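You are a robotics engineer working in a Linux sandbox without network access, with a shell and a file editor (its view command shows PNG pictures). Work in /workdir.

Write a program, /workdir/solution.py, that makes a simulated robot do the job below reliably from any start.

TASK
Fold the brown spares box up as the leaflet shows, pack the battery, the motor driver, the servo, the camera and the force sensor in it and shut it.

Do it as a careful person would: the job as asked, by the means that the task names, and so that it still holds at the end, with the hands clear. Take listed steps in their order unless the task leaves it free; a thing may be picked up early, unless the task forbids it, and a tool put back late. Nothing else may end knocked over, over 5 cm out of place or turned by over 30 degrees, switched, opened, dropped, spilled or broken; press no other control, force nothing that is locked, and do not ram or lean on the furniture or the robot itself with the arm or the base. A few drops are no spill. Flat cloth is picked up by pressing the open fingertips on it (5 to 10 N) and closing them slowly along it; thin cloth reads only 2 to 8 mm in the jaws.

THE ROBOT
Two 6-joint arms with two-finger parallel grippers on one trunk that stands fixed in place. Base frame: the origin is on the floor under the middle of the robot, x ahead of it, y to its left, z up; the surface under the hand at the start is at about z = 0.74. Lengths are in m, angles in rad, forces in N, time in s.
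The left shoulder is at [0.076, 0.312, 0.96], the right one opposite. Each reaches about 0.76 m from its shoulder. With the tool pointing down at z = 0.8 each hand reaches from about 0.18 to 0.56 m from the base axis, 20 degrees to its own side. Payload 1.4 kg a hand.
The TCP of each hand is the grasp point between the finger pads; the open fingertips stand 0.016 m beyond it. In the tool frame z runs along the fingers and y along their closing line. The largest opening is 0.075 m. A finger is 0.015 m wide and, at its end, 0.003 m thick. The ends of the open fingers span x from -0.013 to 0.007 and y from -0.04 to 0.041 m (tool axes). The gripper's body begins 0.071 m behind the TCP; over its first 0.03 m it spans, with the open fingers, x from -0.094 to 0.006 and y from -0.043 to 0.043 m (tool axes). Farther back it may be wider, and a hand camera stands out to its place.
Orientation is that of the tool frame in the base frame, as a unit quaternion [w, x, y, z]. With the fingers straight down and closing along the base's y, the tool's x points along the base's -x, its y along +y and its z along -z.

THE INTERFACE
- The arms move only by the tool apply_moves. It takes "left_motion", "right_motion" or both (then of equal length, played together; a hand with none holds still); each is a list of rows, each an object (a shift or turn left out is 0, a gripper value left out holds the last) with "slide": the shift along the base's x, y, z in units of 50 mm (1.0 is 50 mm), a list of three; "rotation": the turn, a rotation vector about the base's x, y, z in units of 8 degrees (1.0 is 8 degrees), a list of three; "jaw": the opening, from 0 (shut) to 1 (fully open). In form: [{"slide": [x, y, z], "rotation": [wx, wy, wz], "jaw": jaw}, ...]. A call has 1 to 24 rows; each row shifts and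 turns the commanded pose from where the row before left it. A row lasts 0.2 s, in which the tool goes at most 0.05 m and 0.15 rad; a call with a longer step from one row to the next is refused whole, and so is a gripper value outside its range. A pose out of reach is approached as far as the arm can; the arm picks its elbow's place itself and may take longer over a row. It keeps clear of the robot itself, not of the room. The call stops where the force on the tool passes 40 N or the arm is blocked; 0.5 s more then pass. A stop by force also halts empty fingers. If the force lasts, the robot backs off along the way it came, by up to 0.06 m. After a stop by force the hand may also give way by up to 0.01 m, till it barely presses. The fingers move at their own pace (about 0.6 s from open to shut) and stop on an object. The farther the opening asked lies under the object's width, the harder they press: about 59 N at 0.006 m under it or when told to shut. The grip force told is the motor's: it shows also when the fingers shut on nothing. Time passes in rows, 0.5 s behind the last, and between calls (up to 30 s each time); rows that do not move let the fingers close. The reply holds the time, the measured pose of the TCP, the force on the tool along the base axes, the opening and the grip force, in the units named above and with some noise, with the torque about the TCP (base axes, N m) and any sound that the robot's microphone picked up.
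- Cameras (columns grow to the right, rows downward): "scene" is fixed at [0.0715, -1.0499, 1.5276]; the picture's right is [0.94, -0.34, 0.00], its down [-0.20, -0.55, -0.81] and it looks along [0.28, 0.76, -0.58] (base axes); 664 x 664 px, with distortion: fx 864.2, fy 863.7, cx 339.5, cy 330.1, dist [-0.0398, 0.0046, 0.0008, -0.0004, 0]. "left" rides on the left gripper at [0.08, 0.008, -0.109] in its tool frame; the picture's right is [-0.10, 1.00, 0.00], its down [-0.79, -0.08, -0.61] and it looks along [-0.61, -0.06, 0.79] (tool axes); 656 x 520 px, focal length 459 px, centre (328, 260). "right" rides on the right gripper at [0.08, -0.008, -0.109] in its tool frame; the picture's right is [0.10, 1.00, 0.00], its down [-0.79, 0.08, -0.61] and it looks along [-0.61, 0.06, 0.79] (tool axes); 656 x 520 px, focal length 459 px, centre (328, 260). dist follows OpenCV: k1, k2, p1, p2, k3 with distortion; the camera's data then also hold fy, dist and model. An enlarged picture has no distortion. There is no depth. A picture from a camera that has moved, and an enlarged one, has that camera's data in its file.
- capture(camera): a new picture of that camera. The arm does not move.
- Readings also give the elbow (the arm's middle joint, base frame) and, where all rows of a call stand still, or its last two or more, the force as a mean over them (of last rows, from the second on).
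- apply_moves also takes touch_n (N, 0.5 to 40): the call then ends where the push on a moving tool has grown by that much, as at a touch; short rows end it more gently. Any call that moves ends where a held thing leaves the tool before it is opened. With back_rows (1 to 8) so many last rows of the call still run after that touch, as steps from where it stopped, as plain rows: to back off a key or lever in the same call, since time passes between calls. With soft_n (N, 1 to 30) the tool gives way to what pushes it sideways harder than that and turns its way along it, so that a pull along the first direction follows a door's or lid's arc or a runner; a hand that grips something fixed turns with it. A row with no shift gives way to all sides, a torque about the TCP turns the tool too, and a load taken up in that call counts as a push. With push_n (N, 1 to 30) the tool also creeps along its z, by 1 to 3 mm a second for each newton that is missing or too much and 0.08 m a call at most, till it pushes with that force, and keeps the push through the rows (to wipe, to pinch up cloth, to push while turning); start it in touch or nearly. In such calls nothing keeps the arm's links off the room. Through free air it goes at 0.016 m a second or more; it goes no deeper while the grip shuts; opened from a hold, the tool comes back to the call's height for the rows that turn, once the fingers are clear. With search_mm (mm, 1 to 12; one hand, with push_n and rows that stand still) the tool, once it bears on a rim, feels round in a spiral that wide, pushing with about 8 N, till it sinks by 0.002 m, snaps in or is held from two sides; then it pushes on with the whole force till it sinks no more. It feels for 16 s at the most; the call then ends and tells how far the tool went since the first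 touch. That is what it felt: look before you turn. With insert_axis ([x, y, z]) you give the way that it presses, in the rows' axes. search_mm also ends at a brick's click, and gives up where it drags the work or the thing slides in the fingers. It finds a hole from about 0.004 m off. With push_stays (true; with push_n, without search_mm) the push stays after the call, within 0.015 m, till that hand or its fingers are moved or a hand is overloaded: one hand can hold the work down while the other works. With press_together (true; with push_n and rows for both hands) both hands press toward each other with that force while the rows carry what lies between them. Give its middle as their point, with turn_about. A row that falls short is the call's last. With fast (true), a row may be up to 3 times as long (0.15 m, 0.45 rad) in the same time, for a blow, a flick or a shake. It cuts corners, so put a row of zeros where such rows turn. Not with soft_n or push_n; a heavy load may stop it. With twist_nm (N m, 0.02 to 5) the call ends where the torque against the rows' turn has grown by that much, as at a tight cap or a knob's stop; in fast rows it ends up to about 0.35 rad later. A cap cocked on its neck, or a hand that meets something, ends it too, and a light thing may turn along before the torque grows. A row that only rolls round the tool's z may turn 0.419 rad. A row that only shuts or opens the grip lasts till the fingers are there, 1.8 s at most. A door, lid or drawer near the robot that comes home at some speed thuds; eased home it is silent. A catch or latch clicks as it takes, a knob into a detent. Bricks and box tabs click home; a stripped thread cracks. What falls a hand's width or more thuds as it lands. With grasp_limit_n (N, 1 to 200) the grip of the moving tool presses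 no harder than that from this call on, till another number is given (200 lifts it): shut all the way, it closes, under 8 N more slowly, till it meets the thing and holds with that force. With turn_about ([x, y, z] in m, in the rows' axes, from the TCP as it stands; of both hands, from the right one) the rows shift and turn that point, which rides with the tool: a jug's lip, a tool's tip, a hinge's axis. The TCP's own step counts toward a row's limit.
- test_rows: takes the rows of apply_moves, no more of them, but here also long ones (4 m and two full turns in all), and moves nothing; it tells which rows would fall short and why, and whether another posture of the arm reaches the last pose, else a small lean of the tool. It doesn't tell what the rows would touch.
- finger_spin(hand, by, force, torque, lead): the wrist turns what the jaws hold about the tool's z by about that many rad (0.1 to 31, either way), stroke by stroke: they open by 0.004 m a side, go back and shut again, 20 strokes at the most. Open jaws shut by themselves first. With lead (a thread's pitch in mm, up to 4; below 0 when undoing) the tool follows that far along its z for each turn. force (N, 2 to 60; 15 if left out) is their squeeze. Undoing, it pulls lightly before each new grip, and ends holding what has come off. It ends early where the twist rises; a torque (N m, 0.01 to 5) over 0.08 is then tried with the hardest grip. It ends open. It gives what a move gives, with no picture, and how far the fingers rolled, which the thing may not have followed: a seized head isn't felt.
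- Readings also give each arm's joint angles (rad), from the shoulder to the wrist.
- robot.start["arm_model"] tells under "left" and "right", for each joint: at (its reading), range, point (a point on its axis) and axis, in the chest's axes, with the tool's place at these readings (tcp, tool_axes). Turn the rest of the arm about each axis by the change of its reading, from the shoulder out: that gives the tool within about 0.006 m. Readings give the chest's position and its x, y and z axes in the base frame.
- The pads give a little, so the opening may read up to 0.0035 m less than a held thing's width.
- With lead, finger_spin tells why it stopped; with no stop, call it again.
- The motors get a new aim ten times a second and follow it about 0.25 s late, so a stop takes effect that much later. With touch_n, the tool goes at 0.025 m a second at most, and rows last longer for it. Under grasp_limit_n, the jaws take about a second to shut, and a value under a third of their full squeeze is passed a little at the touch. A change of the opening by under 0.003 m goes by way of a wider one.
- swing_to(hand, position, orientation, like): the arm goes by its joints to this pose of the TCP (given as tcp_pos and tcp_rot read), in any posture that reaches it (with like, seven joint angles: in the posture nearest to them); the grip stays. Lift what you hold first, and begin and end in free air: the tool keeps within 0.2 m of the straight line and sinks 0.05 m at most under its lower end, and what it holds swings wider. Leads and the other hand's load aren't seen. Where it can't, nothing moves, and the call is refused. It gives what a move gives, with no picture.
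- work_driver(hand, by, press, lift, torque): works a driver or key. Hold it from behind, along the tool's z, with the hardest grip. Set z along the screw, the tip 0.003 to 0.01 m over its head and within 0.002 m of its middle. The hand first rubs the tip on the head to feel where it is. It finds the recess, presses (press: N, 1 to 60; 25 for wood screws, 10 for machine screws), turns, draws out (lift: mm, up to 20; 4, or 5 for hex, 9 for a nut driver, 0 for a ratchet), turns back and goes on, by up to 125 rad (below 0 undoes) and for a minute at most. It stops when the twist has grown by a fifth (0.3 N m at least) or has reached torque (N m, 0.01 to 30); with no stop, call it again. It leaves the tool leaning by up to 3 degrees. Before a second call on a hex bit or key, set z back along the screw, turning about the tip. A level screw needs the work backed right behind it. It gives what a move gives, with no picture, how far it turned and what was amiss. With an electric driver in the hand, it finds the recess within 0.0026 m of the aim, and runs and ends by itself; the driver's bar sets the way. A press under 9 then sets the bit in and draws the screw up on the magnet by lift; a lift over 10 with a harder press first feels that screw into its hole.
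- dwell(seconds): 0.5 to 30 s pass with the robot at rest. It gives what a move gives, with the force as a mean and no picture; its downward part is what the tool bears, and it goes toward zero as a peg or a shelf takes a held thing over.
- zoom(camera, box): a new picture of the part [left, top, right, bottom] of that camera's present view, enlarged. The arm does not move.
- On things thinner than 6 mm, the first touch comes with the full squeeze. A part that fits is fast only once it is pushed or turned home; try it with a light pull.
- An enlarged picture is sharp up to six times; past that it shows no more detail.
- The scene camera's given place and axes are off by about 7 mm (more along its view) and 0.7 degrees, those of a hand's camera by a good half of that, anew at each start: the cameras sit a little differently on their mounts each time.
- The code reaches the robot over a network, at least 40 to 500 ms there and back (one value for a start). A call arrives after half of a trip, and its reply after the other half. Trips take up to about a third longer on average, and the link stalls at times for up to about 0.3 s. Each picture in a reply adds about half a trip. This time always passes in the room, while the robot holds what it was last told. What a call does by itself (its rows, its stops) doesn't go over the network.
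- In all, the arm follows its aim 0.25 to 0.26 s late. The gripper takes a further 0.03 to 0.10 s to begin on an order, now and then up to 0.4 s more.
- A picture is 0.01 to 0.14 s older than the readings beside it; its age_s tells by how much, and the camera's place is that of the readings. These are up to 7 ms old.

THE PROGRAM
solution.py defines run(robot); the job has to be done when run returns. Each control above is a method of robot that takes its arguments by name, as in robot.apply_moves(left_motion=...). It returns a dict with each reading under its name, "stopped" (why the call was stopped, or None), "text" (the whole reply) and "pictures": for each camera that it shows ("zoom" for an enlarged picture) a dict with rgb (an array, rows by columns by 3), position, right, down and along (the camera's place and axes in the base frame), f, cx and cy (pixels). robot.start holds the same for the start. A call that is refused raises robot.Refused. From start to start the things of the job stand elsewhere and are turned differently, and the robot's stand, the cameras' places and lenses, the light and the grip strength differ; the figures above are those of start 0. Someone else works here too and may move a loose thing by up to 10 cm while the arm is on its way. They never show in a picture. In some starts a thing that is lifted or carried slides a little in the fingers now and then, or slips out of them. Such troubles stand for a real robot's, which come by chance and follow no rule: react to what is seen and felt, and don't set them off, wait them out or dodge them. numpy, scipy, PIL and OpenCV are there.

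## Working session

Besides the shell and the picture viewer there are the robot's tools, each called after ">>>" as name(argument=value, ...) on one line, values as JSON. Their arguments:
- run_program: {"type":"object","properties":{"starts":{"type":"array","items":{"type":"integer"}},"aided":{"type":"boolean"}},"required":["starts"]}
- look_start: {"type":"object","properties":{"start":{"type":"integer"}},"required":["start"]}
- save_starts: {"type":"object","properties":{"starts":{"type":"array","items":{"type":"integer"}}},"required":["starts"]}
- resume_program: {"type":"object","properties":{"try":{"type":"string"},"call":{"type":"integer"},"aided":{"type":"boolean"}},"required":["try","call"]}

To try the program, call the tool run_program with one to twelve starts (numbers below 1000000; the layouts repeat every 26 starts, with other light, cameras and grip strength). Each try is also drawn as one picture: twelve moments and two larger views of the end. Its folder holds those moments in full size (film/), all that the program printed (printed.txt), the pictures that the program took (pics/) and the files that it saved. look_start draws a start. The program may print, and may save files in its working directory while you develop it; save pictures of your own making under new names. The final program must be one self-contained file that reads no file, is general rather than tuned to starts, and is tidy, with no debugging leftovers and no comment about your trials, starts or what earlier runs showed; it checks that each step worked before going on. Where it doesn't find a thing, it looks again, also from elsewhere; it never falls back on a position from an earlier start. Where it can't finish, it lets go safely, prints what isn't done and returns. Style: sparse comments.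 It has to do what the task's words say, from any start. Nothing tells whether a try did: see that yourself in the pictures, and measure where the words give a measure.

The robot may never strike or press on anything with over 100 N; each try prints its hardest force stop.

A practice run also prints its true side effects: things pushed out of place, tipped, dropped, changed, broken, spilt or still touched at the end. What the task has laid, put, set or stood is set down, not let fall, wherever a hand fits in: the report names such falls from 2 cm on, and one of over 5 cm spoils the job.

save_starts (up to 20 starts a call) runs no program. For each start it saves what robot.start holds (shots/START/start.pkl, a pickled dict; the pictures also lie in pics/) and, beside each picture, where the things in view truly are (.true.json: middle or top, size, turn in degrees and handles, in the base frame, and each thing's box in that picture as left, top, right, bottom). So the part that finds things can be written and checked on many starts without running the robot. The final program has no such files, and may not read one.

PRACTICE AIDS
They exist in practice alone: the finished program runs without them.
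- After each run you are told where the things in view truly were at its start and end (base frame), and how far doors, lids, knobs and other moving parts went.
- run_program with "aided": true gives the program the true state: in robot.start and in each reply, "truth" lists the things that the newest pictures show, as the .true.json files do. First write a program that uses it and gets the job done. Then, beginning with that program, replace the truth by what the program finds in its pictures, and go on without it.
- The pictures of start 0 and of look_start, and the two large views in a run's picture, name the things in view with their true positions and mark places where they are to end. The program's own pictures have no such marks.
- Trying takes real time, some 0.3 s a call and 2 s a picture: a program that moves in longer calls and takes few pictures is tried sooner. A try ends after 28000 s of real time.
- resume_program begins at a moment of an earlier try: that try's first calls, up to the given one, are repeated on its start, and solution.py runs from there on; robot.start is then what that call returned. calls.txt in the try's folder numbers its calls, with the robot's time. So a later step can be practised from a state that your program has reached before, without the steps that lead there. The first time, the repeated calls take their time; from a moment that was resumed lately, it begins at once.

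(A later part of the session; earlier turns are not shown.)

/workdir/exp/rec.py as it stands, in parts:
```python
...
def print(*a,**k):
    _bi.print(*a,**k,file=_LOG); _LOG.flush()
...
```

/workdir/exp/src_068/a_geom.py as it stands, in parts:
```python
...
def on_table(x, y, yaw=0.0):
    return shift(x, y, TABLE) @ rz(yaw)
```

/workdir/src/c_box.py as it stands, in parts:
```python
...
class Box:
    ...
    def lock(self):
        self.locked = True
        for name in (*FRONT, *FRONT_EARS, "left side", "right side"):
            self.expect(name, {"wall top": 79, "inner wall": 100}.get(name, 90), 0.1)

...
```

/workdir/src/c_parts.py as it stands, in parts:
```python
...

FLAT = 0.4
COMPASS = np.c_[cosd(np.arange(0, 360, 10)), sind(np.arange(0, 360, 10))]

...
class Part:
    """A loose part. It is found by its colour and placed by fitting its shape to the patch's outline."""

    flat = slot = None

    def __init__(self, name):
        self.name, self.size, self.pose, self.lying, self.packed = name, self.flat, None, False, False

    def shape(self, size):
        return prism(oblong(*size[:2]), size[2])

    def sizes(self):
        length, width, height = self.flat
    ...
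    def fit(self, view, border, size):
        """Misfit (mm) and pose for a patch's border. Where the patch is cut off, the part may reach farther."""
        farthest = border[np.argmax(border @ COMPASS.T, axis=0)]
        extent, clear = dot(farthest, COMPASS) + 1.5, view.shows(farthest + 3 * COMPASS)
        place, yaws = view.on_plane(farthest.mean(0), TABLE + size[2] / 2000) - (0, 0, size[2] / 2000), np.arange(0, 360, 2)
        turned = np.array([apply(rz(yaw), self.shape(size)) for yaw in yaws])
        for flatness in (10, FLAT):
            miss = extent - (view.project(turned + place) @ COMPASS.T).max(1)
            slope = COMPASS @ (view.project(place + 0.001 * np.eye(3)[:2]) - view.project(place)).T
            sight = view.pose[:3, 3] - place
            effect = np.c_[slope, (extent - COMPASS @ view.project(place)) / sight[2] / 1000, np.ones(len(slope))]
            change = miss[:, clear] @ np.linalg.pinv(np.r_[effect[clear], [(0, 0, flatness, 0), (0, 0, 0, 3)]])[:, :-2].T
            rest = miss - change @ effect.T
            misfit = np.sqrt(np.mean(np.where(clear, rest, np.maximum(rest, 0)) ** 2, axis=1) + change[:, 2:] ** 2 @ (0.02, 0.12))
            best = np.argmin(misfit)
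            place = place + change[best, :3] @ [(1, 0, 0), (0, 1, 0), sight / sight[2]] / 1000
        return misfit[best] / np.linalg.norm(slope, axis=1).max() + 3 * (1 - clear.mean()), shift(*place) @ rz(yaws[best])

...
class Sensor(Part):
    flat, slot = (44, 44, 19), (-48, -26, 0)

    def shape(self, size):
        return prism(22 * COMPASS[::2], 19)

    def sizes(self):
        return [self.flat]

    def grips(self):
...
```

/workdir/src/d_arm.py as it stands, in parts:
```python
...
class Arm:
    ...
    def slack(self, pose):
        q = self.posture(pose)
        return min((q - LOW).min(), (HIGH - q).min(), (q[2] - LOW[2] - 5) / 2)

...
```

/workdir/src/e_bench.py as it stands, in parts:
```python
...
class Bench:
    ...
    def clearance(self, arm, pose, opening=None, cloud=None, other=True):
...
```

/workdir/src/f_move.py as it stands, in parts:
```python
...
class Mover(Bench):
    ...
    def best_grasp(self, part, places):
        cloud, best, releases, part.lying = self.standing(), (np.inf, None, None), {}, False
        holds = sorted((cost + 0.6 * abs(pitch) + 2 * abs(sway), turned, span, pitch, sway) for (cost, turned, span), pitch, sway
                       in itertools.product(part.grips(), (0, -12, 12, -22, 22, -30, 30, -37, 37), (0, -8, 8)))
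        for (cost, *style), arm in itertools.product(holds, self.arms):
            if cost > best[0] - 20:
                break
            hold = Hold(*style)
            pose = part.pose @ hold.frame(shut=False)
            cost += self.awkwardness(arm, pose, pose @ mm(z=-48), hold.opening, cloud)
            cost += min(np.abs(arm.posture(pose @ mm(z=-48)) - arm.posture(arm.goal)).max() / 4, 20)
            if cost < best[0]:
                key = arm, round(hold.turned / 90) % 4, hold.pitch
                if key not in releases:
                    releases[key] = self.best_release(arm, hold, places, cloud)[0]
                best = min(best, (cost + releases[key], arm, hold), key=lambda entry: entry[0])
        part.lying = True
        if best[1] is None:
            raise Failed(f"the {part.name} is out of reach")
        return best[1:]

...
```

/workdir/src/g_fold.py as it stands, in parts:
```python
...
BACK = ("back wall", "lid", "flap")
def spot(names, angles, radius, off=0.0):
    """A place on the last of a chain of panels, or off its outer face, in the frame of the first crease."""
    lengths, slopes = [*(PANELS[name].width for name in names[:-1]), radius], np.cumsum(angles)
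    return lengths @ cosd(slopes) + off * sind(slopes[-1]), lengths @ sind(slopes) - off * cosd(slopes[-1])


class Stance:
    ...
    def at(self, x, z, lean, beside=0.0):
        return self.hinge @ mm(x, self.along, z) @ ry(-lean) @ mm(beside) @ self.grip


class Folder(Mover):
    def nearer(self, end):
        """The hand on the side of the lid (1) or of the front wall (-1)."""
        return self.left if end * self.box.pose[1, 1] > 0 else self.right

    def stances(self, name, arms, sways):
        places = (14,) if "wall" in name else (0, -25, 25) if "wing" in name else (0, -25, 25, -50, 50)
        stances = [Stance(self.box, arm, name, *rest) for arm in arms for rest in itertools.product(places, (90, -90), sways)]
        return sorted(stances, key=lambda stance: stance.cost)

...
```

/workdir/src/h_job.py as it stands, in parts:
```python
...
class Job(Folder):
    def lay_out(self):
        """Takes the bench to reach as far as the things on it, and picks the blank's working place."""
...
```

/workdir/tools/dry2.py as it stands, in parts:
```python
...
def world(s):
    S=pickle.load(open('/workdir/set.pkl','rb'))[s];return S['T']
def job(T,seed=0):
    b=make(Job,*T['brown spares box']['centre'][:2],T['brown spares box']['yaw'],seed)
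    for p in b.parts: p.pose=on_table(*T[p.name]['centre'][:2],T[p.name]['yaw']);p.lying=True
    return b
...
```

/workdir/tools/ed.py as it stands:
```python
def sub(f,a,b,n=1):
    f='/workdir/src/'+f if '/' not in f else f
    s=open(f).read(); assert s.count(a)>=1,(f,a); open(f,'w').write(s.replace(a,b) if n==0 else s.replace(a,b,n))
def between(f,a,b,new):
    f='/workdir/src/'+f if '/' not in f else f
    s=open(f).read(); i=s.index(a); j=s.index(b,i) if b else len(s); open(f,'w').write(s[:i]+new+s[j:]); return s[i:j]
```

```bash
cd /workdir && cat src/g_fold.py
```

```text
# Folding.

BACK = ("back wall", "lid", "flap")


def spot(names, angles, radius, off=0.0):
    """A place on the last of a chain of panels, or off its outer face, in the frame of the first crease."""
    lengths, slopes = [*(PANELS[name].width for name in names[:-1]), radius], np.cumsum(angles)
    return lengths @ cosd(slopes) + off * sind(slopes[-1]), lengths @ sind(slopes) - off * cosd(slopes[-1])


class Stance:
    """A hand with its jaws across a crease. Places are in mm in the crease's frame; a positive lean is inward."""

    def __init__(self, box, arm, name, along, flip, sway):
        self.box, self.arm, self.name, self.along = box, arm, name, -along * np.sign(flip)
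        self.grip = rx(sway) @ rz(flip) @ DOWN
        self.cost = 0.25 * abs(sway) + 0.06 * abs(along)
        self.renew()

    def renew(self):
        self.hinge = self.box.hinge(self.name)
        return self

    def at(self, x, z, lean, beside=0.0):
        return self.hinge @ mm(x, self.along, z) @ ry(-lean) @ mm(beside) @ self.grip


class Folder(Mover):
    def nearer(self, end):
        """The hand on the side of the lid (1) or of the front wall (-1)."""
        return self.left if end * self.box.pose[1, 1] > 0 else self.right

    def stances(self, name, arms, sways):
        places = (14,) if "wall" in name else (0, -25, 25) if "wing" in name else (0, -25, 25, -50, 50)
        stances = [Stance(self.box, arm, name, *rest) for arm in arms for rest in itertools.product(places, (90, -90), sways)]
        return sorted(stances, key=lambda stance: stance.cost)

    def bear(self, arm, newtons):
        """Presses down until the reading shows about that force."""
        (arm if arm.push.any() else arm.press(0.6 * newtons)).go()
        for _ in range(4):
            lack = newtons - arm.force[2]
            if -7 < lack < 4:
                break
            more = np.clip(0.7 * lack - arm.push[2], 0.3 * newtons, 1.5 * newtons) / -arm.push[2]
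            arm.to(arm.goal, speed=0.05, push=more * arm.push).go()

    def hold_for(self, worker, ways, spots, later=()):
        """Pins the blank with the other hand at one of the spots and returns which way then suits the worker."""
        holder, standing, swept, holds = self.rig.other(worker), self.standing(later), [], []
        for number, (cost, opening, way) in enumerate(ways):
            if len(swept) < 12 and all(self.possible(worker, pose, opening, other=False) for pose in way):
                swept.append((cost, np.concatenate([worker.balls(worker.believed(pose), opening) for pose in way]), number))
        styles = [*((0.2 * abs(lean), 75, ry(lean)) for lean in (0, -15, 15, -30, 30)), (25, 0, rx(20)), (25, 0, rx(-20))]
        for (cost, x, y), yaw, (extra, opening, lean) in itertools.product(spots, range(0, 360, 30), styles):
            place = mm(x, y, 3) @ rz(yaw) @ lean @ DOWN
            pose = self.box.pose @ place
            if all(self.possible(holder, mm(z=z) @ pose, opening + 10, False, standing) for z in (0, 40)):
                holds.append((cost + extra, holder.balls(holder.believed(pose), opening), place, opening))
        if holder.push.any() and self.possible(holder, holder.goal, holder.opening, False, standing):
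            holds.append((-25, holder.balls(holder.believed(holder.goal)), None, None))
        if not swept or not holds:
            raise OutOfReach("the hands cannot both reach the blank")
        (_, one, number), (_, two, place, opening) = min(itertools.product(swept, holds), key=lambda pair: (
            pair[0][0] + pair[1][0] + 2000 * max(0, 0.038 - apart(pair[0][1], pair[1][1]))))
        print('hold', len(swept), len(holds), f'{apart(one, two):.3f}', ways[number][0], opening)
        if place is not None:
            self.let_go(worker)
            self.let_go(holder)
            self.confirm(self.travel(holder.jaw(opening), mm(z=40) @ self.box.pose @ place))
            self.bear(holder.land(self.box.pose @ place), 22)
        return number

    def drag(self, goal):
        """Slides the blank toward the goal under lightly pressed fingertips."""
        box, standing = self.box, self.standing()
        for arm in self.arms:
            self.let_go(arm)
        grips = sorted((100 * (1 - share) + abs(lean) + 0.1 * np.hypot(x, y - 60), share, x, y, yaw, lean) for share, x, y, yaw, lean
                       in itertools.product((1, 0.5), (0, -45, 45), (0, 60, 120, 200), range(0, 360, 30), (0, -15, 15, -30, 30)))
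        for (_, share, x, y, yaw, lean), arm in itertools.product(grips, self.arms):
            grip, end = mm(x, y, 3) @ rz(yaw) @ ry(lean) @ DOWN, blend(box.pose, goal, share)
            poses = [mm(z=z) @ pose @ grip for pose in (box.pose, end) for z in (0, 40)]
            if all(arm.slack(pose) > 6 and self.possible(arm, pose, 75) for pose in poses):
                if self.possible(arm, poses[0], 85, cloud=standing):
                    break
        else:
            raise Failed("the blank is out of reach")
        self.park(self.rig.other(arm)).go()
        self.confirm(self.travel(arm.jaw(75), poses[1]))
        arm.land(box.pose @ grip).press(7).go()
        held, aim, pull = inv(box.pose) @ arm.pose, end @ grip, np.zeros(3)
        self.lost = True
        for _ in range(3):
            off = gap(box.pose @ grip, end @ grip)
            if np.linalg.norm(off[:2]) > 0.005 or abs(off[5]) > 0.04:
                pull += 200 * off[:3] / max(1, np.linalg.norm(off[:3]) / 0.012)
                arm.to(aim, speed=0.08, push=pull + (0, 0, -7)).go()
                now = arm.pose @ inv(held)
                box.pose = on_table(*now[:2, 3], heading(now))
                aim = nudged(aim, gap(box.pose, end) * (0, 0, 0, 0, 0, 0.8))
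        lifted = self.within_reach(arm, mm(z=90) @ box.pose @ grip)
        self.look(arm.to(box.pose @ grip).to(lifted), 0.03, 8)

    def solo(self, name, approach, leaning, leans, opening):
        """For work with one hand: the stance that gets farthest through the leans, and the last lean that it reaches."""
        for arm in self.arms:
            self.let_go(arm)
        best = (-np.inf, None, None)
        for stance in self.stances(name, self.arms, (0, -8, 8, -16, 16)):
            arm = stance.arm
            if best[0] < leans[-1] + 3 - stance.cost and all(self.possible(arm, stance.at(*place), opening) for place in approach):
                reached = list(itertools.takewhile(lambda lean: self.possible(arm, stance.at(*leaning(lean)), opening), leans))
                if reached:
                    ease = min(15, *(arm.slack(stance.at(*place)) for place in (*approach, leaning(reached[-1])))) / 5
                    best = max(best, (reached[-1] - stance.cost + ease, stance, reached[-1]), key=lambda entry: entry[0])
        _, stance, lean = best
        if stance is None:
            raise OutOfReach(f"the {name} is out of reach")
        print('solo', name, stance.arm.name, stance.along, stance.cost, lean)
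        self.confirm(self.travel(stance.arm.jaw(75), stance.at(*approach[0]), stance.at(*leaning(lean))))
        return stance.arm, stance.renew(), lean

    def pry(self, name):
        """Lifts a flat panel's edge: one finger holds the blank down, the other bites the edge, the hand rolls."""
        width = PANELS[name].width
        arm, stance, lean = self.solo(name, [(width - 32, 28, -4)], lambda lean: (width - 70, 1.5, lean, 36), range(2, 39, 4), 75)
        self.bear(arm.land(stance.at(width - 32, 0.5, -3.5)), 23)
        arm.jaw(width + 4).step(stance.at(width - 32, 0, -2)).wait(2).go(grasp_limit_n=15)
        heel, behind = width - 32 - arm.width / 2, arm.width - width
        for roll in np.linspace(0, lean, 7)[1:]:
            span = np.sqrt(width ** 2 - (behind * sind(roll)) ** 2) + behind * cosd(roll)
            arm.step(stance.at(heel, 1 - roll / 9, roll, span / 2)).jaw(width - 10)
        self.box.expect(name, 16, 6)
        arm.wait(2).go()
        arm.press(10).jaw(75).to(stance.at(heel, 1, lean / 2, 37.5), push=arm.push)
        self.look(arm.to(stance.at(width - 32, 35, 0)).go(grasp_limit_n=200), 0.02, 5)

    def bend(self, name):
        """Shuts the jaws on a pried panel so that it stands between them, and folds it over with the wrist."""
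        box, width = self.box, PANELS[name].width

        def edge():
            return width * cosd(box.angle[name]) + 7 * (box.angle[name] > 35), width * sind(box.angle[name])

        def holding(angle, radius=width - 18):
            return radius * cosd(angle), radius * sind(angle), angle - 90

        x, z = edge()
        arm, stance, lean = self.solo(name, [(x + 5, z + 20, -8, -37), (x + 5, 0, -8, -22)], lambda lean: holding(90 + lean), range(5, 36, 5), 40)
        x, z = edge()
        depth = min(z, 18)
        over = [stance.at(*holding(90 + lean * share, width - depth)) for share in (0, 0.5, 1)]
        arm.jaw(45).to(stance.at(x + 5, z + 12, -8, -22)).land(stance.at(x + 5 - depth * sind(8), z - depth, -8, -22))
        arm.jaw(36).to(stance.at(x - depth * sind(8), z - depth, -8, -16), speed=0.12, push=(0, 0, -2))
        for slope, opening in ((35, 30), (48, 22), (60, 15), (72, 9), (84, 4)):
            if slope > box.angle[name]:
                arm.jaw(opening).step(stance.at(width * cosd(slope), width * sind(slope) - depth, 0, 1.5 - opening / 2)).wait(1)
        box.expect(name, 55, 10)
        arm.jaw(0).to(*over, speed=0.06, push=(0, 0, -3)).wait(2).go()
        arm.to(over[0], stance.at(*holding(82, width - depth)), push=(0, 0, -3)).jaw(4, 1).jaw(8, 1).jaw(12, 1).jaw(75, 2)
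        self.look(arm.to(self.within_reach(arm, stance.at(8, width + 35, 0))), 0.025, 6)

    def crease(self, name, angle, seconds):
        """Pins the blank with one finger, draws the other over the standing panel and leans on it with that one."""
        box, width = self.box, PANELS[name].width
        heel = min(4 - width, width * cosd(min(box.angle[name], 72)) - 70)
        most = atand((width - 10) * sind(135), (width - 10) * cosd(135) - heel)
        arm, stance, lean = self.solo(name, [(heel + 4, width + 16, 6, 37.5)], lambda lean: (heel, 1.5, lean, 37 - lean / 2),
                                      np.linspace(12, min(most, 36), 7), 70)

        def astride(opening, roll):
            arm.jaw(opening).step(stance.at(heel, 1.5, roll, opening / 2))

        self.bear(arm.to(stance.at(heel + 4, 20, 6, 37.5)).land(stance.at(heel, 1.5, 6, 37.5)), 20)
        box.expect(name, 0.56 * angle, 10)
        for ear in NAMES:
            if PANELS[ear].parent == name:
                box.expect(ear, -8, 8)
        span, radius = -heel * sind([130, lean]) / sind(130 - lean)
        way = list(zip(np.linspace(70, span, 8), np.minimum(np.arange(12, 60, 5), lean)))
        for slope in np.linspace(130, angle, int((angle - 120) / 5))[1:]:
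            x, z = radius * cosd(slope) - heel, radius * sind(slope)
            way.append((np.hypot(x, z), min(lean, atand(z, x))))
        for step in way:
            astride(*step)
        with contextlib.suppress(Stopped):
            arm.go()
            self.rig.rest(seconds)
        print('held', self.rig.robot.news(), heel, lean)
        arm.press(12)
        for step in (*way[:7:-1], *zip(np.minimum(np.linspace(span, 90, 6)[1:], 75), np.linspace(lean, 4, 5))):
            astride(*step)
        self.look(arm.to(stance.at(heel + 8, 15, 2, 37.5), self.within_reach(arm, stance.at(0, width + 35, 0))), 0.025, 6)

    def fold_ear(self, name, short, seconds):
        """Leads the ear round with one finger until it is that short of its side wall, which the other finger backs."""
        box, end, side = self.box, 1 if "back" in name else -1, PANELS[name].parent
        arm, slope, start = self.nearer(end), box.angle[side], min(box.angle[name], 90) - 36
        bow = [(42 * cosd(start), 42 * sind(start)), *((35 * cosd(a), 35 * sind(a)) for a in np.linspace(start + 25, 105, 4)), (-26, 30)]

        def place(out, inward, lean, flip, sway, opening=None):
            opening = max(0, inward + 10) if opening is None else opening
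            x, z = spot([side], [slope], 29, -inward)
            hinge = box.pose @ mm(y=end * (83.3 + out)) @ inv(box.pose) @ box.hinge(side)
            return opening, hinge @ mm(x, 0, z) @ ry(-lean) @ mm(opening / 2) @ rx(sway) @ rz(flip) @ DOWN

        styles = sorted((0.5 * abs(lean) + 0.3 * abs(sway), slope - 90 + lean, flip, sway)
                        for lean, flip, sway in itertools.product((0, 8, 16, -8), (90, -90), (0, -12, 12, -24, 24)))
        ways = [(cost, 40, [mm(z=z) @ place(*point, *style)[1] for z, point in ((35, bow[0]), (0, bow[0]), (0, bow[-1]), (0, (-28, 0)))])
                for cost, *style in styles]
        _, *style = styles[self.hold_for(arm, ways, [(0.05 * y, x, -end * y) for x in (-35, 0, 35) for y in (30, 115, 160)])]
        (_, low), *round_about = (place(*point, *style) for point in bow)
        self.travel(arm.jaw(0), mm(z=35) @ low).to(low, speed=0.12).go()
        box.expect(name, 92 - short, 8)
        for (before, last), (opening, pose) in zip([(0, low), *round_about], round_about):
            for share in (0.5, 1):
                arm.jaw(before + share * (opening - before)).step(blend(last, pose, share))
        arm.go()
        arm.jaw(short and short + 8).to(place(-28, short + 2, *style, short + 6)[1]).wait(int(seconds / ROW)).go(grasp_limit_n=12)
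        arm.jaw(45).to(round_about[-1][1], round_about[-2][1]).to(self.within_reach(arm, mm(z=50) @ round_about[-3][1]))
        arm.go(grasp_limit_n=200)

    def roll_front(self):
        """Sweeps the front wall up with the back of one finger, bending the wall top well over on the way."""
        box, arm = self.box, self.nearer(-1)
        stances = self.stances("front wall", [arm], (0, -10, 10))
        places = ((100, 0, -42), (-20, 70, -30, 25), (-20, 45, 0), (-5, 15, 12))
        ways = [(stance.cost, 42, [stance.at(*place) for place in places]) for stance in stances]
        stance = stances[self.hold_for(arm, ways, [(abs(x) / 5 + y / 4, x, y) for x in (-30, 0, 30) for y in (42, 55)])]
        x, z = spot(FRONT, [box.angle[name] for name in FRONT], 46)
        self.confirm(self.travel(arm.jaw(75), stance.renew().at(x - 25, z + 40, -20)))
        stance.renew()
        now = [box.angle[name] for name in FRONT]
        for name, angle in zip(FRONT, (45, 40, 40)):
            box.expect(name, angle, 10)
        x, z = spot(FRONT, now, 46)
        start = (x + 5, max(z - 14, -0.5)) if sum(now) < 67 else spot(FRONT, now, 26, 12)
        arm.jaw(0).to(stance.at(start[0] + 8, max(z, start[1]) + 15, -42)).land(stance.at(*start, -42)).go()
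        for angles in [now] * int(sum(now) < 40) + [(0, 25, 20), (8, 38, 24)]:
            x, z = spot(FRONT, np.maximum(angles, now), 46)
            if now[0] < 20:
                arm.to(stance.at(x - 9, max(z - 14, 0), -42), speed=0.05).go()
        for *angles, lean, opening in ((18, 48, 25, -28, 0), (26, 72, 26, -15, 20), (32, 92, 26, -8, 40),
                                       (55, 62, 20, -14, 42), (78, 50, 15, -22, 42)):
            if angles[0] > now[0]:
                push = -2 * stance.hinge[:3, :3] @ (cosd(angles[0]), 0, sind(angles[0]))
                arm.jaw(opening).to(stance.at(*spot(FRONT, np.maximum(angles, now), 24, 3), lean, opening / 2), speed=0.06, push=push).go()
        self.tuck_front(stance)

    def tuck_front(self, stance):
        """Works the inner wall down over the ears, easing off to let them slip forward, until the tabs click home."""
        arm, clicks, outward, last = stance.arm, self.rig.clicks, stance.hinge[:3, 0], 0
        for _ in range(15):
            z = (inv(stance.hinge) @ arm.pose)[2, 3] * 1000
            dip = np.degrees(np.arcsin(np.clip((51 - z) / 36, -1, 1)))
            if dip > 35:
                break
            if z > last - 1:
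                arm.jaw(42).to(stance.at(3, 42, -28, -21), speed=0.08, push=-2 * outward).go()
                last = np.inf
            else:
                opening, last = 9 + 34 * cosd(dip + 14), z
                arm.jaw(opening).to(stance.at(3, min(z - 11, 40), 0, -opening / 2), speed=0.04, push=(0, 0, -5)).go()
        else:
            raise Stopped("the inner wall sticks on the ears")
        arm.jaw(22).to(stance.at(0, 20, 3, -11), speed=0.03, push=(0, 0, -3)).go()
        arm.jaw(0).to(stance.at(-8.5, 15, 6, 6), speed=0.03).wait(2).go(grasp_limit_n=15)
        for lean, opening in ((10, 0), (17, 0), (4, 15), (4, 0), (20, 0), (0, 18), (0, 0), (24, 0)):
            if self.rig.clicks < clicks + 2:
                pose = stance.at(-8, 12 if lean > 5 else 22, lean, (5 + 20 * sind(lean)) / cosd(lean))
                arm.jaw(opening).to(pose, push=(0, 0, -8 * (lean > 5))).wait(1).go(grasp_limit_n=200)
        if self.rig.clicks > clicks:
            self.box.lock()
        arm.jaw(30).to(stance.at(-3.5, 18, 0)).wait(1).jaw(75).to(stance.at(-20, 24, 0))
        arm.to(self.within_reach(arm, stance.at(-15, 95, 0))).go()
        self.let_go(self.rig.other(arm))
        self.park(self.rig.other(arm))
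        self.look(arm)

    def raise_back(self):
        """Swings the back wall up by the flap, keeping the lid taut so that only the lower crease gives."""
        box, arm = self.box, self.nearer(1)

        def on_flap():
            now = [box.angle[name] for name in BACK]
            lean = np.clip(sum(now) - 90, -20, 15)
            return *spot(BACK, (*now[:2], lean + 90 - sum(now[:2])), 20), lean

        def raised(angle):
            lean = min(angle, angle / 10 + 18) - 20
            return *spot(BACK, (angle, 4, lean + 86 - angle), 20 + angle / 40), lean

        stances = self.stances("back wall", [arm], (0, -10, 10, -20, 20, -30, 30))
        ways = [(stance.cost, 20, [stance.at(*place) for place in (on_flap(), raised(50), raised(75), raised(93))]) for stance in stances]
        spots = [(abs(x) / 5 - y / 4, x, y) for x in (-30, 0, 30) for y in (0, -18, -36)]
        stance = stances[self.hold_for(arm, ways, spots, {"back wall": 90, "lid": 8, "flap": 10})]
        self.confirm(self.travel(arm.jaw(75), mm(z=45) @ stance.renew().at(*on_flap())))
        arm.jaw(50).to(stance.renew().at(*on_flap()), speed=0.1).jaw(0, 3).go()
        angles = np.arange(93, box.angle["back wall"] + box.angle["lid"] + 3, -12)[::-1]
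        for name, angle in zip(BACK, (36, 0, 37)):
            box.expect(name, angle, 8)
        for angle in angles:
            arm.to(stance.at(*raised(angle)), speed=0.09, push=4 * stance.hinge[:3, :3] @ (cosd(angle), 0, sind(angle))).go()
        self.rig.rest(1)
        arm.to(*(stance.at(*raised(angle)) for angle in (78, 60)), stance.at(*on_flap())).jaw(75, 3).go()
        arm.to(self.within_reach(arm, mm(z=50) @ arm.goal)).go()
        self.let_go(self.rig.other(arm))

    def stance_for(self, name, arm, places, opening):
        for stance in self.stances(name, [arm], (0, -10, 10, -20, 20)):
            if all(self.possible(arm, stance.at(*place), opening) for place in places):
                return stance
        raise OutOfReach("the lid is out of reach")

    def shut(self):
        """One hand stops the box while the other brings the lid over and stays astride its crease."""
        box, now = self.box, [self.box.angle[name] for name in BACK[:2]]
        coming = [(*spot(BACK[:2], now, radius, off), -45) for radius, off in ((170, 35), (55, 14))]
        pushing = [(opening, (*spot(BACK[:2], np.maximum(angles, now), 53 + angles[1] / 10, 3), -45, opening / 2))
                   for *angles, opening in ((50, 4, 20), (70, 8, 45), (90, 12, 62), (90, 32, 62), (90, 48, 62))]
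        if sum(now) > 120:
            coming, pushing = [(10, 125, -38), (10, 100, -38)], [(62, (12, 55, -38, -31))]
        front = self.stance_for("front wall", self.nearer(-1), [(5, 0, -42), (30, 97, 0), (-34, 65, -36), (-28, 133, 0)], 0)
        back = self.stance_for("back wall", self.nearer(1), [*coming, pushing[-1][1], (-3, 35, -16, -31)], 62)
        stop, arm, forward = front.arm, back.arm, front.hinge[:3, 0]
        self.travel(arm.jaw(0), back.at(*coming[0])).go()
        self.confirm(self.travel(stop.jaw(75), front.at(45, 90, -25)))
        front.renew(), back.renew()
        self.bear(stop.jaw(0).to(front.at(30, 40, -42)).land(front.at(5, -0.5, -42)), 16)
        box.expect("back wall", 86, 2)
        box.expect("lid", 71, 5)
        box.expect("flap", box.angle["flap"], 4)
        arm.to(back.at(*coming[1])).go()
        for opening, place in pushing:
            arm.jaw(opening).to(back.at(*place), speed=0.06, push=2 * forward).go()
        arm.to(back.at(-2, 36, -38, -31), speed=0.05, push=2 * forward).go()
        arm.to(back.at(-2, 35, -15, -31), speed=0.05, push=2 * forward + (0, 0, -3)).wait(3).go()
        arm.to(back.at(-1, 35, -38, -31), speed=0.05, push=forward + (0, 0, -2)).go()
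        self.look(stop.to(front.at(14, 10, -42), front.at(48, 45, -30), front.at(40, 130, -25)))
        if self.lost or box.angle["back wall"] + box.angle["lid"] < 146:
            raise Stopped("the lid would not come down")
        self.tuck_flap(front.renew(), back.renew())

    def tuck_flap(self, front, back):
        """Creases the flap by its edge, then takes the lid's corner between the fingers and leads the flap in."""
        box, arm, stay, forward = self.box, front.arm, back.arm, front.hinge[:3, 0]
        lid, flap = box.angle["lid"] + box.angle["back wall"] - 87, min(box.angle["flap"], 62)

        def at_edge(lid, flap, off=0):
            x, z = spot(BACK, (87, lid, flap), 40)
            return front.at(off - 168 - x, z - 9, min(0, 20 - 0.42 * flap))

        def astride(lid, flap, above, off=2):
            (x, z), (flap_x, flap_z) = spot(BACK[:2], (87, lid), 137, above), spot(BACK, (87, lid, flap), 21, off)
            arm.jaw(np.hypot(flap_x - x, flap_z - z))
            return front.at(-173 - (x + flap_x) / 2, (z + flap_z) / 2, atand(flap_z - z, x - flap_x))

        def lean_on(pose, newtons, down=0.0):
            stay.to(stay.goal, push=(1 + newtons / 3) * forward + (0, 0, -2))
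            arm.to(pose, speed=0.05, push=-newtons * (forward + (0, 0, down))).go()

        arm.to(at_edge(lid, flap, 14)).go()
        box.expect("flap", 62, 15)
        for *angles, newtons in ((lid, flap, 0), ((lid + 72) / 2, (flap + 80) / 2, 1.5), (72, 85, 3), (72, 110, 4), (71, 135, 5)):
            lean_on(at_edge(*angles), newtons)
        stay.wait(5).to(stay.goal, push=forward + (0, 0, -2))
        arm.wait(4).to(at_edge(72, 85, 5), at_edge(70, 55, 10), front.at(15, 130, -15)).go()
        arm.to(mm(z=20) @ astride(lid, 62, 8, 12)).to(astride(lid, 62, 8, 12)).go()
        box.expect("lid", 71, 8)
        for *place, newtons in ((lid, 62, 7, 0), (71, 88, 6, 3), (71, 116, 4, 5), (77, 116, 2, 5), (84, 106, 2, 5)):
            lean_on(astride(*place), newtons, 0.4)
        if height(arm.pose) > height(arm.goal) + 9:
            raise Stopped("the flap sits on the front wall")
        stay.to(stay.goal, push=forward + (0, 0, -2))
        for lid, opening, lean in ((84, 45, -20), (87, 60, -10), (92.5, 60, -10)):
            x, z = spot(BACK[:2], (87, lid), 137, 2)
            arm.jaw(opening).to(front.at(-173 - x, z, lean, opening / 2), speed=0.05, push=(0, 0, -3)).go()
        stay.to(back.at(8, 60, -38, -31), back.at(25, 110, -30)).go()
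        box.expect("lid", 91, 6)
        box.expect("flap", 88, 2)
        self.look(arm.jaw(75).to(self.within_reach(arm, front.at(20, 140, -15))))
```

```bash
cd /workdir && cat src/h_job.py exp/rec.py tools/dry2.py lg
```

```text
# The job.

class Job(Folder):
    def lay_out(self):
        """Takes the bench to reach as far as the things on it, and picks the blank's working place."""
        blank, parts = self.box.cloud(), np.array([part.pose[:3, 3] for part in self.parts])
        low, high = np.r_[blank, parts].min(0), np.r_[blank, parts].max(0)
        edge = min(parts[:, 0].min() - 0.03, blank[:, 0].min() + 0.025)
        self.blocks = [np.array([(low[0] + 0.12, -2, 0), (2, low[1] - 0.08, 0.98)]), np.array([(-1, max(high[1] + 0.13, 0.55), 0), (2, 2, 2)])]
        self.spots = np.array([(x, y, TABLE) for x in np.arange(max(edge + 0.035, 0.25), 0.61, 0.02)
                               for y in np.arange(low[1] + 0.005, max(high[1], 0.48), 0.02) if x < blank[:, 0].max() - 0.03 or y > 0.36])
        facing, x = np.sign(self.box.pose[1, 1]), np.clip(edge + 0.08, 0.375, 0.395)
        least = low[1] + (0.29 if facing > 0 else 0.36)

        def cost(y):
            self.site = on_table(x, y, 90 - 90 * facing)
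            return 300 * abs(y - 0.03 * facing) + 1500 * max(0, least - y) + np.clip(-600 * self.room(parts), 0, 12).sum()

        cost(min(np.arange(-0.03, 0.085, 0.01), key=cost))
        print('site', self.site[:2, 3] * 1000, self.room(parts) * 1000, parts[:, :2].ravel() * 1000)

    def room(self, points):
        """By how much a part at each point would be clear of the work on the blank and of its way there."""
        outline = np.r_[RIM[::3], GRID[::5]]
        work = apply(self.site, np.r_[outline, [(x, -0.215, 0) for x in (-0.02, 0.02)]])
        way = np.concatenate([apply(blend(self.box.pose, self.site, share), outline) for share in (0.25, 0.5, 0.75)])
        return np.min([np.linalg.norm(points[:, None] - cloud, axis=2).min(1) - margin for cloud, margin in ((work, 0.07), (way, 0.04))], axis=0)

    def make_room(self, allowed):
        """Sets parts that lie in the way aside."""
        for part in self.parts:
            def better_spots():
                here, others = part.pose[:3, 3], np.array([other.pose[:3, 3] for other in self.parts if other is not part])
                room = np.minimum(self.room(self.spots), np.linalg.norm(self.spots[:, None] - others, axis=2).min(1) - 0.08)
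                reach = np.hypot(self.spots[:, 0] - 0.06, self.spots[:, 1] - 0.3 * np.sign(here[1]))
                costs = np.linalg.norm(self.spots - here, axis=1) - 12 * np.minimum(room, 0.015) + 5 * np.maximum(reach - 0.5, 0)
                now = self.room(here[None])[0]
                return [self.spots[i] for i in np.argsort(costs)[:3] if now < -allowed and room[i] > now + 0.018 and reach[i] < 0.58]

            def step(attempt):
                self.move(part, [(2 * i, shift(*spot) @ rz(yaw)) for i, spot in enumerate(spots) for yaw in range(0, 360, 30)])
                spots.clear()

            spots = better_spots()
            self.insist(f"the {part.name} would not be set aside", lambda: not spots, step, settled=False)

    def insist(self, complaint, done, step, tries=5, settled=True):
        """Repeats a step, with the blank at its working place, until it has worked."""
        cramped = False
        for attempt in range(tries):
            try:
                if done():
                    return
                if cramped:
                    self.drag(shift(-0.01 * (attempt % 3)) @ self.site)
                elif settled:
                    self.settle()
                cramped = False
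                step(attempt)
            except Stopped as e:
                print('STOPPED', e)
                self.back_off()
            except OutOfReach as e:
                print('REACH', e)
                cramped = True
        if not done():
            raise Failed(complaint)

    def settle(self):
        def placed():
            self.measured()
            off = gap(self.box.pose, self.site)
            return abs(off[0]) < 0.028 and abs(off[1]) < 0.035 and abs(off[5]) < 0.15

        self.make_room(0.035)
        self.insist("the blank would not slide into place", placed, lambda attempt: self.drag(self.site), 8, False)

    def lift_edge(self, name):
        self.insist(f"the {name} would not lift", lambda: PANELS[name].width * sind(min(self.measured(name), 90)) > 10.5,
                    lambda attempt: self.pry(name), tries=9)

    def raise_panel(self, name):
        def step(attempt):
            self.lift_edge(name)
            self.bend(name)

        self.insist(f"the {name} would not rise", lambda: self.measured(name) > 42, step)

    def stand_up(self, name, least, angle):
        self.raise_panel(name)
        self.insist(f"the {name} would not stay up", lambda: self.measured(name) > least,
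                    lambda attempt: self.crease(name, angle + attempt, 2 + attempt))

    def turn_in(self, name):
        least, short = (86, 0) if "back" in name else (55, 26)
        self.insist(f"the {name} would not stay in", lambda: self.box.angle[name] > 45 and self.measured(name) > least,
                    lambda attempt: self.fold_ear(name, short, 1.5 + attempt))

    def prepare(self):
        self.survey()
        self.lay_out()
        self.make_room(0.005)

    def fold_tray(self):
        for name in ("right side", "left side"):
            self.stand_up(name, 71, 140)
        for name in (*FRONT_EARS, "right back ear", "left back ear"):
            self.turn_in(name)
        self.lift_edge("inner wall")
        self.insist("the inner wall's tabs would not go home", lambda: self.box.locked, lambda attempt: self.roll_front(), tries=4)

    def fold_lid(self):
        for name in ("left wing", "right wing"):
            self.stand_up(name, 89, 175)
        self.raise_panel("flap")
        for name in ("left wing", "right wing", "left back ear", "right back ear"):
            self.box.expect(name, self.box.angle[name], 0.1)
        self.insist("the back wall would not rise", lambda: self.measured("back wall") > 28, lambda attempt: self.raise_back(), tries=4)

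    def fill(self):
        for part in self.parts:
            self.insist(f"the {part.name} would not go in", lambda: part.packed, lambda attempt: self.pack(part), 7, False)

    def close(self):
        self.insist("the lid would not shut", lambda: self.measured("back wall") + self.measured("lid") > 174,
                    lambda attempt: self.shut(), settled=False)

    def retire(self):
        for arm in self.arms:
            if arm.load:
                free = self.spots[self.room(self.spots) > -0.02]
                spots = free[np.argsort(np.linalg.norm(free - arm.pose[:3, 3], axis=1))[:6]]
                self.put(arm, [(0, shift(*spot) @ rz(yaw)) for spot in spots for yaw in range(0, 360, 30)], False)
            self.let_go(arm)
        for arm in self.arms:
            self.park(arm).go()


def run(robot):
    job = Job(robot)
    steps = [("find the blank and the parts", job.prepare), ("fold the tray", job.fold_tray), ("fold the lid", job.fold_lid),
             ("pack the parts", job.fill), ("shut the box", job.close)]
    try:
        while steps:
            steps[0][1]()
            steps.pop(0)
        print("The box is folded, packed and shut.")
    except (Failed, robot.Refused) as trouble:
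        print(f"Stopped, as {trouble}. Not done: {', '.join(name for name, _ in steps)}.")
        job.back_off()
    with contextlib.suppress(Failed, robot.Refused):
        job.retire()


import pickle as _pk, builtins as _bi, traceback as _tb
np.set_printoptions(precision=2,suppress=True,linewidth=200)
_LOG=open('log.txt','w')
def print(*a,**k):
    _bi.print(*a,**k,file=_LOG); _LOG.flush()
def _f(v): return ','.join(f'{x:.0f}' for x in v)
def _tn(n): return n[17:].replace('lid wing','wing').replace('lid flap','flap')
def _ab(n): return n if ' ' not in n else ''.join(w[0] for w in n.split())
class Rec:
    def __init__(s,robot):
        s._r=robot; s.start=robot.start; s.Refused=robot.Refused; s.log=[]; s.n=0; s.ang={}; s.shown={}; s.box=None; s._add('start',{},robot.start)
    def _add(s,name,kw,r):
        d={k:v for k,v in r.items() if k!='pictures'}
        d['pictures']={c:{k:v for k,v in p.items() if k!='rgb'} for c,p in r.get('pictures',{}).items()}
        s.log.append((name,kw,d)); s.reply=r
        s.fresh=[_tn(t['name']) for t in r.get('truth',[])]
        for t in r.get('truth',[]):
            if 'now' in t and t['name'].startswith('brown'): s.ang[_tn(t['name'])]=t['now']
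            if t['name']=='brown spares box': s.box=t
        if name in('apply_moves','dwell'):
            ex=[l for l in r['text'].split('\n') if not l.startswith(('left_','right_','chest','t:','left joints','right joints','stops so far'))]
            if ex: print('   !!',s.n,ex)
    def news(s):
        o=[f"box {_f(np.r_[np.array(s.box['centre'][:2])*1e3,s.box['yaw']])}"+(f"/tilt{s.box['tilt']}" if s.box['tilt'] else '')] if s.box else []
        for k,v in s.ang.items():
            if abs(v-s.shown.get(k,0))>0.9: s.shown[k]=v;o.append(f'{_ab(k)}={v:.0f}')
        return ' '.join(o)
    def __getattr__(s,name):
        f=getattr(s._r,name)
        def g(**kw):
            r=f(**kw); s.n+=1; s._add(name,kw,r); return r
        return g
_play=Rig.play
def _p(s,**k):
    arms=[a for a in s.arms if a.rows]
    try: _play(s,**k)
    finally:
        B=inv(_BOX[0].pose) if _BOX else np.eye(4)
        print(f"#{s.robot.n} t{s.readings['t']:.0f}",*[f"{a.name[0]} {_f((B@a.goal)[:3,3]*1e3)} d {_f((B@a.pose-B@a.goal)[:3,3]*1e3)} F {_f(B[:3,:3]@a.force)} w{a.width:.1f}"+(f' LIM{a.slack(a.goal):.0f}' if a.slack(a.goal)<0 else '') for a in arms],'|',s.robot.news())
        if _BENCH:
            f=_io.BytesIO();_P(f).dump(_BENCH[0]);_STATES[s.robot.n]=f.getvalue()
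Rig.play=_p
import io as _io, base64 as _b64
_STATES={};_BENCH=[]
class _P(_pk.Pickler):
    def persistent_id(s,o):
        if isinstance(o,Rec): return 'robot'
        if isinstance(o,type) and globals().get(o.__name__) is o and o.__module__==Rig.__module__: return o.__name__
class _U(_pk.Unpickler):
    def persistent_load(s,k): return _ROB[0] if k=='robot' else globals()[k]
_binit=Bench.__init__
def _bi2(s,r): _binit(s,r);_BENCH[:]=[s]
Bench.__init__=_bi2
def resumed(robot):
    b=_U(_io.BytesIO(_b64.b64decode(_STATE))).load();_BENCH[:]=[b];_BOX[:]=[b.box];robot.n=_CALL;b.rig.readings=dict(robot.start)
    return b
_FITS=[];_BOX=[];_ROB=[]
_fit=Box.fit
def _ft(s,view,*a,**k):
    un=[n for n in NAMES if s.doubt[n]>2.5]; p0=view.pose
    pre=(s.pose,dict(s.angle),dict(s.doubt))
    due,found=_fit(s,view,*a,**k);_BOX[:]=[s];R=_ROB[0]
    if len(a)<3:
        _FITS.append(dict(n=R.n,i=len(R.log)-1,pre=pre,cam0=p0,args=a,post=(s.pose,dict(s.angle),dict(s.doubt)),cam=view.pose,free=np.packbits(view.free),truth=dict(R.ang),fresh=R.fresh,box=R.box))
    if len(a)<3: print(f"  #{R.n} fit {found.sum():.0f}/{due.sum():.0f} box {_f(s.pose[:2,3]*1e3)},{heading(s.pose):.1f} cam {_f(gap(p0,view.pose)*1e3)}",*[f"{_ab(n)}={s.angle[n]:.0f}~{s.doubt[n]:.0f}"+(f"({R.ang[n]:.0f})" if n in R.fresh else '') for n in NAMES[1:] if n in un or n in R.fresh and not (s.locked and n in FRONT) and abs(s.angle[n]-R.ang[n])>4])
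    return due,found
Box.fit=_ft
_conf=Bench.confirm
def _cf(s,arm):
    _conf(s,arm)
    if globals().get('WATCH'): s.scene()
Bench.confirm=_cf
_run=run
def run(robot):
    R=Rec(robot);_ROB[:]=[R]
    try: _run(R)
    except Exception:
        print(_tb.format_exc())
    finally: _pk.dump(R.log,open('log.pkl','wb'));_pk.dump(_STATES,open('states.pkl','wb'));_pk.dump(_FITS,open('fits.pkl','wb'))
# whole-job kinematic dry run on a known layout
from dry import *
import builtins
def world(s):
    S=pickle.load(open('/workdir/set.pkl','rb'))[s];return S['T']
def job(T,seed=0):
    b=make(Job,*T['brown spares box']['centre'][:2],T['brown spares box']['yaw'],seed)
    for p in b.parts: p.pose=on_table(*T[p.name]['centre'][:2],T[p.name]['yaw']);p.lying=True
    return b
class V: pass
def glance(s,arm):
    s.rig.play();v=V();v.parts=[p for p in s.parts if p not in(s.left.load,s.right.load)]
    for p in v.parts: p.lying=True
    return v
def look(s,arm,*a):
    v=glance(s,arm);v.parts=[];s.box.unseen.clear();s.lost=False;return v
Bench.glance=glance;Bench.look=look;Arm.trust=lambda s,v:None
_w=Arm.width
_bg=Mover.best_grasp
def bg(s,part,places):
    t=time.time();arm,h=_bg(s,part,places);arm.fake=h.span;CPU.append(time.time()-t);return arm,h
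Mover.best_grasp=bg;CPU=[]
_put=Mover.put
def put(s,arm,*a): _put(s,arm,*a);arm.fake=0
Mover.put=put
Arm.width=property(lambda s:max(getattr(s,'fake',0)-2,_w.fget(s)))
_r=Folder.roll_front
def r(s):
    _r(s);s.box.lock()
Folder.roll_front=r
if __name__=='__main__':
  for n in map(int,sys.argv[2:]):
    print('=== layout',n);b=job(world(n));t=time.time();CPU.clear();R=b.rig.robot
    try:
        b.lay_out();b.make_room(0.005);print('room',b.room(np.array([p.pose[:3,3] for p in b.parts])).round(3),[p.pose[:2,3].round(2).tolist() for p in b.parts],R.t)
        if sys.argv[1]=='all': b.fold_tray();b.fold_lid()
        else:
            b.settle();b.box.lock();b.box.angle.update({'left back ear':90,'right back ear':90,'left wing':95,'right wing':95,'flap':37,'back wall':36})
        t1=R.t;b.fill();t2=R.t;print([((inv(b.box.pose)@p.pose)[:2,3]*1e3).round().tolist()+[round(heading(inv(b.box.pose)@p.pose))] for p in b.parts]);b.close();b.retire()
        print('sim',round(t1),round(t2-t1),round(R.t-t2),'cpu',round(time.time()-t),'plan',np.round(max(CPU),1))
    except Failed as e: print('FAILED',e)
#!/bin/bash
d=$(ls -d runs/${1}* | tail -1); tac $d/log.txt | awk '!(/ fit / && $1==p){print} {p=(/ fit /?$1:"")}' | tac | cut -c1-200 | tail -n ${2:-200}
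```

```bash
cd /workdir && ./py - <<'E'
from ed import *
f='src/c_parts.py'
sub(f,"FLAT = 0.4\n","")
sub(f,"    flat = slot = None\n","    flat, slot, grounded = None, None, 0.4\n")
sub(f,"for flatness in (10, FLAT):","for grounded in (10, self.grounded):")
sub(f,"(0, 0, flatness, 0)","(0, 0, grounded, 0)")
sub(f,"    flat, slot = (44, 44, 19), (-48, -26, 0)","    flat, slot, grounded = (44, 44, 19), (-48, -26, 0), 10")
f='src/f_move.py'
sub(f,"(0, -12, 12, -22, 22, -30, 30, -37, 37), (0, -8, 8)))","(0, -12, 12, -22, 22, -30, 30, -37, 37, -44, 44), (0, -8, 8)))")
E
(./py tools/dry2.py short 10 5 2>&1 | grep -v '^hold\|^solo' | cut -c1-250) ; cat tools/dry.py
```

```text
=== layout 10
site [395.  30.] [-66.1829  85.0806  59.8725  42.5311 101.3548] [ 377.  331.  647.  394.  356. -320.  499. -322.  727.  311.]
pick battery left [377. 331.] 14.0 {'turned': 0, 'span': np.float64(33.0), 'pitch': 0, 'sway': 0, 'opening': np.float64(57.0)}
room [0.026 0.085 0.06  0.043 0.101] [[0.38, 0.46], [0.65, 0.39], [0.36, -0.32], [0.5, -0.32], [0.73, 0.31]] 19.0
pick battery left [381. 463.] 0.0 {'turned': 0, 'span': np.float64(33.0), 'pitch': 0, 'sway': 0, 'opening': np.float64(57.0)}
packed []
pick motor driver left [647. 394.] -5.0 {'turned': 0, 'span': np.float64(36.0), 'pitch': -30, 'sway': 0, 'opening': np.float64(60.0)}
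packed []
pick servo right [ 356. -320.] -7.0 {'turned': 0, 'span': np.float64(38.0), 'pitch': 0, 'sway': 0, 'opening': np.float64(62.0)}
packed []
pick camera right [ 499. -322.] -155.0 {'turned': 90, 'span': np.float64(42.0), 'pitch': -12, 'sway': 0, 'opening': np.float64(66.0)}
packed []
pick force sensor left [727. 311.] 101.0 {'turned': 255, 'span': 44, 'pitch': -44, 'sway': 0, 'opening': 68}
packed []
[[35.0, 36.0, 0], [2.0, -28.0, -90], [-40.0, 35.0, 0], [50.0, -27.0, -90], [-48.0, -26.0, 90]]
sim 34 109 68 cpu 8 plan 1.2
=== layout 5
site [375.  30.] [ 69.0676 155.4825 -33.5183 -60.2871  59.8692] [ 638.  213.  530.  430.  284. -336.  278. -207.  370.  374.]
pick servo right [ 284. -336.] 121.0 {'turned': 180, 'span': np.float64(38.0), 'pitch': -12, 'sway': 0, 'opening': np.float64(62.0)}
pick camera right [ 278. -207.] 38.0 {'turned': 0, 'span': np.float64(36.0), 'pitch': 0, 'sway': 0, 'opening': np.float64(60.0)}
room [ 0.069  0.155  0.017 -0.006  0.06 ] [[0.64, 0.21], [0.53, 0.43], [0.56, -0.33], [0.5, -0.33], [0.37, 0.37]] 38.0
pick battery left [638. 213.] -47.0 {'turned': 0, 'span': np.float64(33.0), 'pitch': -30, 'sway': 0, 'opening': np.float64(57.0)}
packed []
pick motor driver left [530. 430.] 95.0 {'turned': 0, 'span': np.float64(36.0), 'pitch': 0, 'sway': 0, 'opening': np.float64(60.0)}
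packed []
pick servo right [ 563. -331.] 150.0 {'turned': 180, 'span': np.float64(38.0), 'pitch': -12, 'sway': 0, 'opening': np.float64(62.0)}
packed []
pick camera right [ 503. -331.] 0.0 {'turned': 0, 'span': np.float64(36.0), 'pitch': 0, 'sway': 0, 'opening': np.float64(60.0)}
packed []
pick force sensor left [370. 374.] -64.0 {'turned': 0, 'span': 44, 'pitch': 0, 'sway': 0, 'opening': 68}
packed []
[[35.0, 32.0, 180], [2.0, -28.0, 90], [-40.0, 35.0, 0], [50.0, -27.0, 180], [-48.0, -26.0, 180]]
REACH the lid is out of reach
REACH the lid is out of reach
REACH the lid is out of reach
REACH the lid is out of reach
REACH the lid is out of reach
FAILED the lid would not shut
# kinematic dry run
from dev import *
import time
class Fake:
    Refused=KeyError
    def __init__(s,n=7):
        s.start=shot(n)[0]; s.s={k:v for k,v in s.start.items() if k!='pictures'}; s.s['text']='t:'; s.s['stopped']=None; s.t=0
        for h in('left','right'): s.s[h+'_ft_force']=[0,0,22]
    def apply_moves(s,**k):
        for h in('left','right'):
            for r in k.get(h+'_motion',[]):
                w=list(s.s[h+'_tcp_rot']);q=(Rot.from_rotvec(np.radians(8)*np.array(r['rotation']))*Rot.from_quat(w[1:]+w[:1])).as_quat()
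                s.s[h+'_tcp_rot']=[q[3],*q[:3]];s.s[h+'_tcp_pos']=np.array(s.s[h+'_tcp_pos'])+0.05*np.array(r['slide']);s.s[h+'_grip_width']=r['jaw']*.075
        s.t+=.8+.2*max(len(k.get(h+'_motion',[])) for h in('left','right'))
        return dict(s.s)
    def news(s): return ""
    def dwell(s,seconds): s.t+=seconds;return dict(s.s)
def fakelook(s,arm,*a):
    s.rig.play();s.box.unseen.clear();s.lost=False
Bench.look=fakelook
_take=Arm.take;WORST=[]
def take(s,n):
    m=min(s.slack(p) for p,_,_ in s.rows[:n])
    if m<-1: WORST.append(round(m));print('   LIMIT',s.name,round(m),[f.name for f in __import__('traceback').extract_stack()[-6:-2]])
    return _take(s,n)
Arm.take=take
def make(cls,x,y,yaw,seed=0):
    b=cls(Fake());b.box=Box(on_table(x,y,yaw));b.site=b.box.pose;rng=np.random.default_rng(seed)
    for a in b.arms:
        a.errors=rng.normal(size=len(SPREAD))*SPREAD*0.6*(seed>0);a.restart();b.park(a).go()
    return b
if __name__=='__main__':
    b=make(Folder,*map(float,sys.argv[1:4]));t=time.time()
    _r=Folder.roll_front
    def r(s):
        _r(s)
        s.box.lock()
    Folder.roll_front=r
    b.fold_tray();b.fold_lid();b.shut();print('sim',b.rig.robot.t,'cpu',time.time()-t)
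```

```bash
cd /workdir && ./py - <<'E' 2>&1 | grep -v '^hold\|^solo\|^pick\|^packed' | cut -c1-250
from dry2 import *
b=job(world(5));b.lay_out();print(b.blocks)
for yy in (0.0,0.03,0.06,0.09):
    b.box.pose=on_table(0.375,yy,180);b.box.lock();b.box.angle.update({'left back ear':90,'right back ear':90,'left wing':95,'right wing':95,'flap':37,'back wall':36})
    for p in b.parts: p.lying=False
    now=[36,0]
    coming = [(*spot(BACK[:2], now, radius, off), -45) for radius, off in ((170, 35), (55, 14))]
    arm=b.nearer(1)
    for st in b.stances('back wall',[arm],(0,)):
        print(yy,arm.name,[(round(arm.slack(st.at(*p))),round(1e3*b.clearance(arm,st.at(*p),62,None,False)),(st.at(*p)[:3,3]*1e3).round()) for p in coming])
S=pickle.load(open('/workdir/set.pkl','rb'))
for s in range(13):
    T=S[s]['T']
    print(s,[(k,np.round(v['centre'],2).tolist(),np.round(v['size'],2).tolist(),v.get('yaw')) for k,v in T.items() if 'chest' in k and 'drawer' not in k and 'centre' in v])
E
```

```text
site [375.  30.] [ 69.0676 155.4825 -33.5183 -60.2871  59.8692] [ 638.  213.  530.  430.  284. -336.  278. -207.  370.  374.]
[array([[ 0.3757, -2.    ,  0.    ],
       [ 2.    , -0.416 ,  0.98  ]]), array([[-1.  ,  0.56,  0.  ],
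       [ 2.  ,  2.  ,  2.  ]])]
0.0 right [(27, -56, array([ 361., -283.,  841.])), (41, 66, array([ 361., -178.,  791.]))]
0.0 right [(-33, -60, array([ 389., -283.,  841.])), (-60, 66, array([ 389., -178.,  791.]))]
0.03 right [(32, -22, array([ 361., -253.,  841.])), (42, 82, array([ 361., -148.,  791.]))]
0.03 right [(-40, -25, array([ 389., -253.,  841.])), (-55, 82, array([ 389., -148.,  791.]))]
0.06 right [(38, 13, array([ 361., -223.,  841.])), (42, 82, array([ 361., -118.,  791.]))]
0.06 right [(-47, 11, array([ 389., -223.,  841.])), (-47, 82, array([ 389., -118.,  791.]))]
0.09 right [(39, 48, array([ 361., -193.,  841.])), (42, 82, array([361., -88., 791.]))]
0.09 right [(-56, 47, array([ 389., -193.,  841.])), (-40, 82, array([389., -88., 791.]))]
0 []
1 []
2 []
3 []
4 []
5 []
6 []
7 []
8 []
9 []
10 []
11 []
12 []
```

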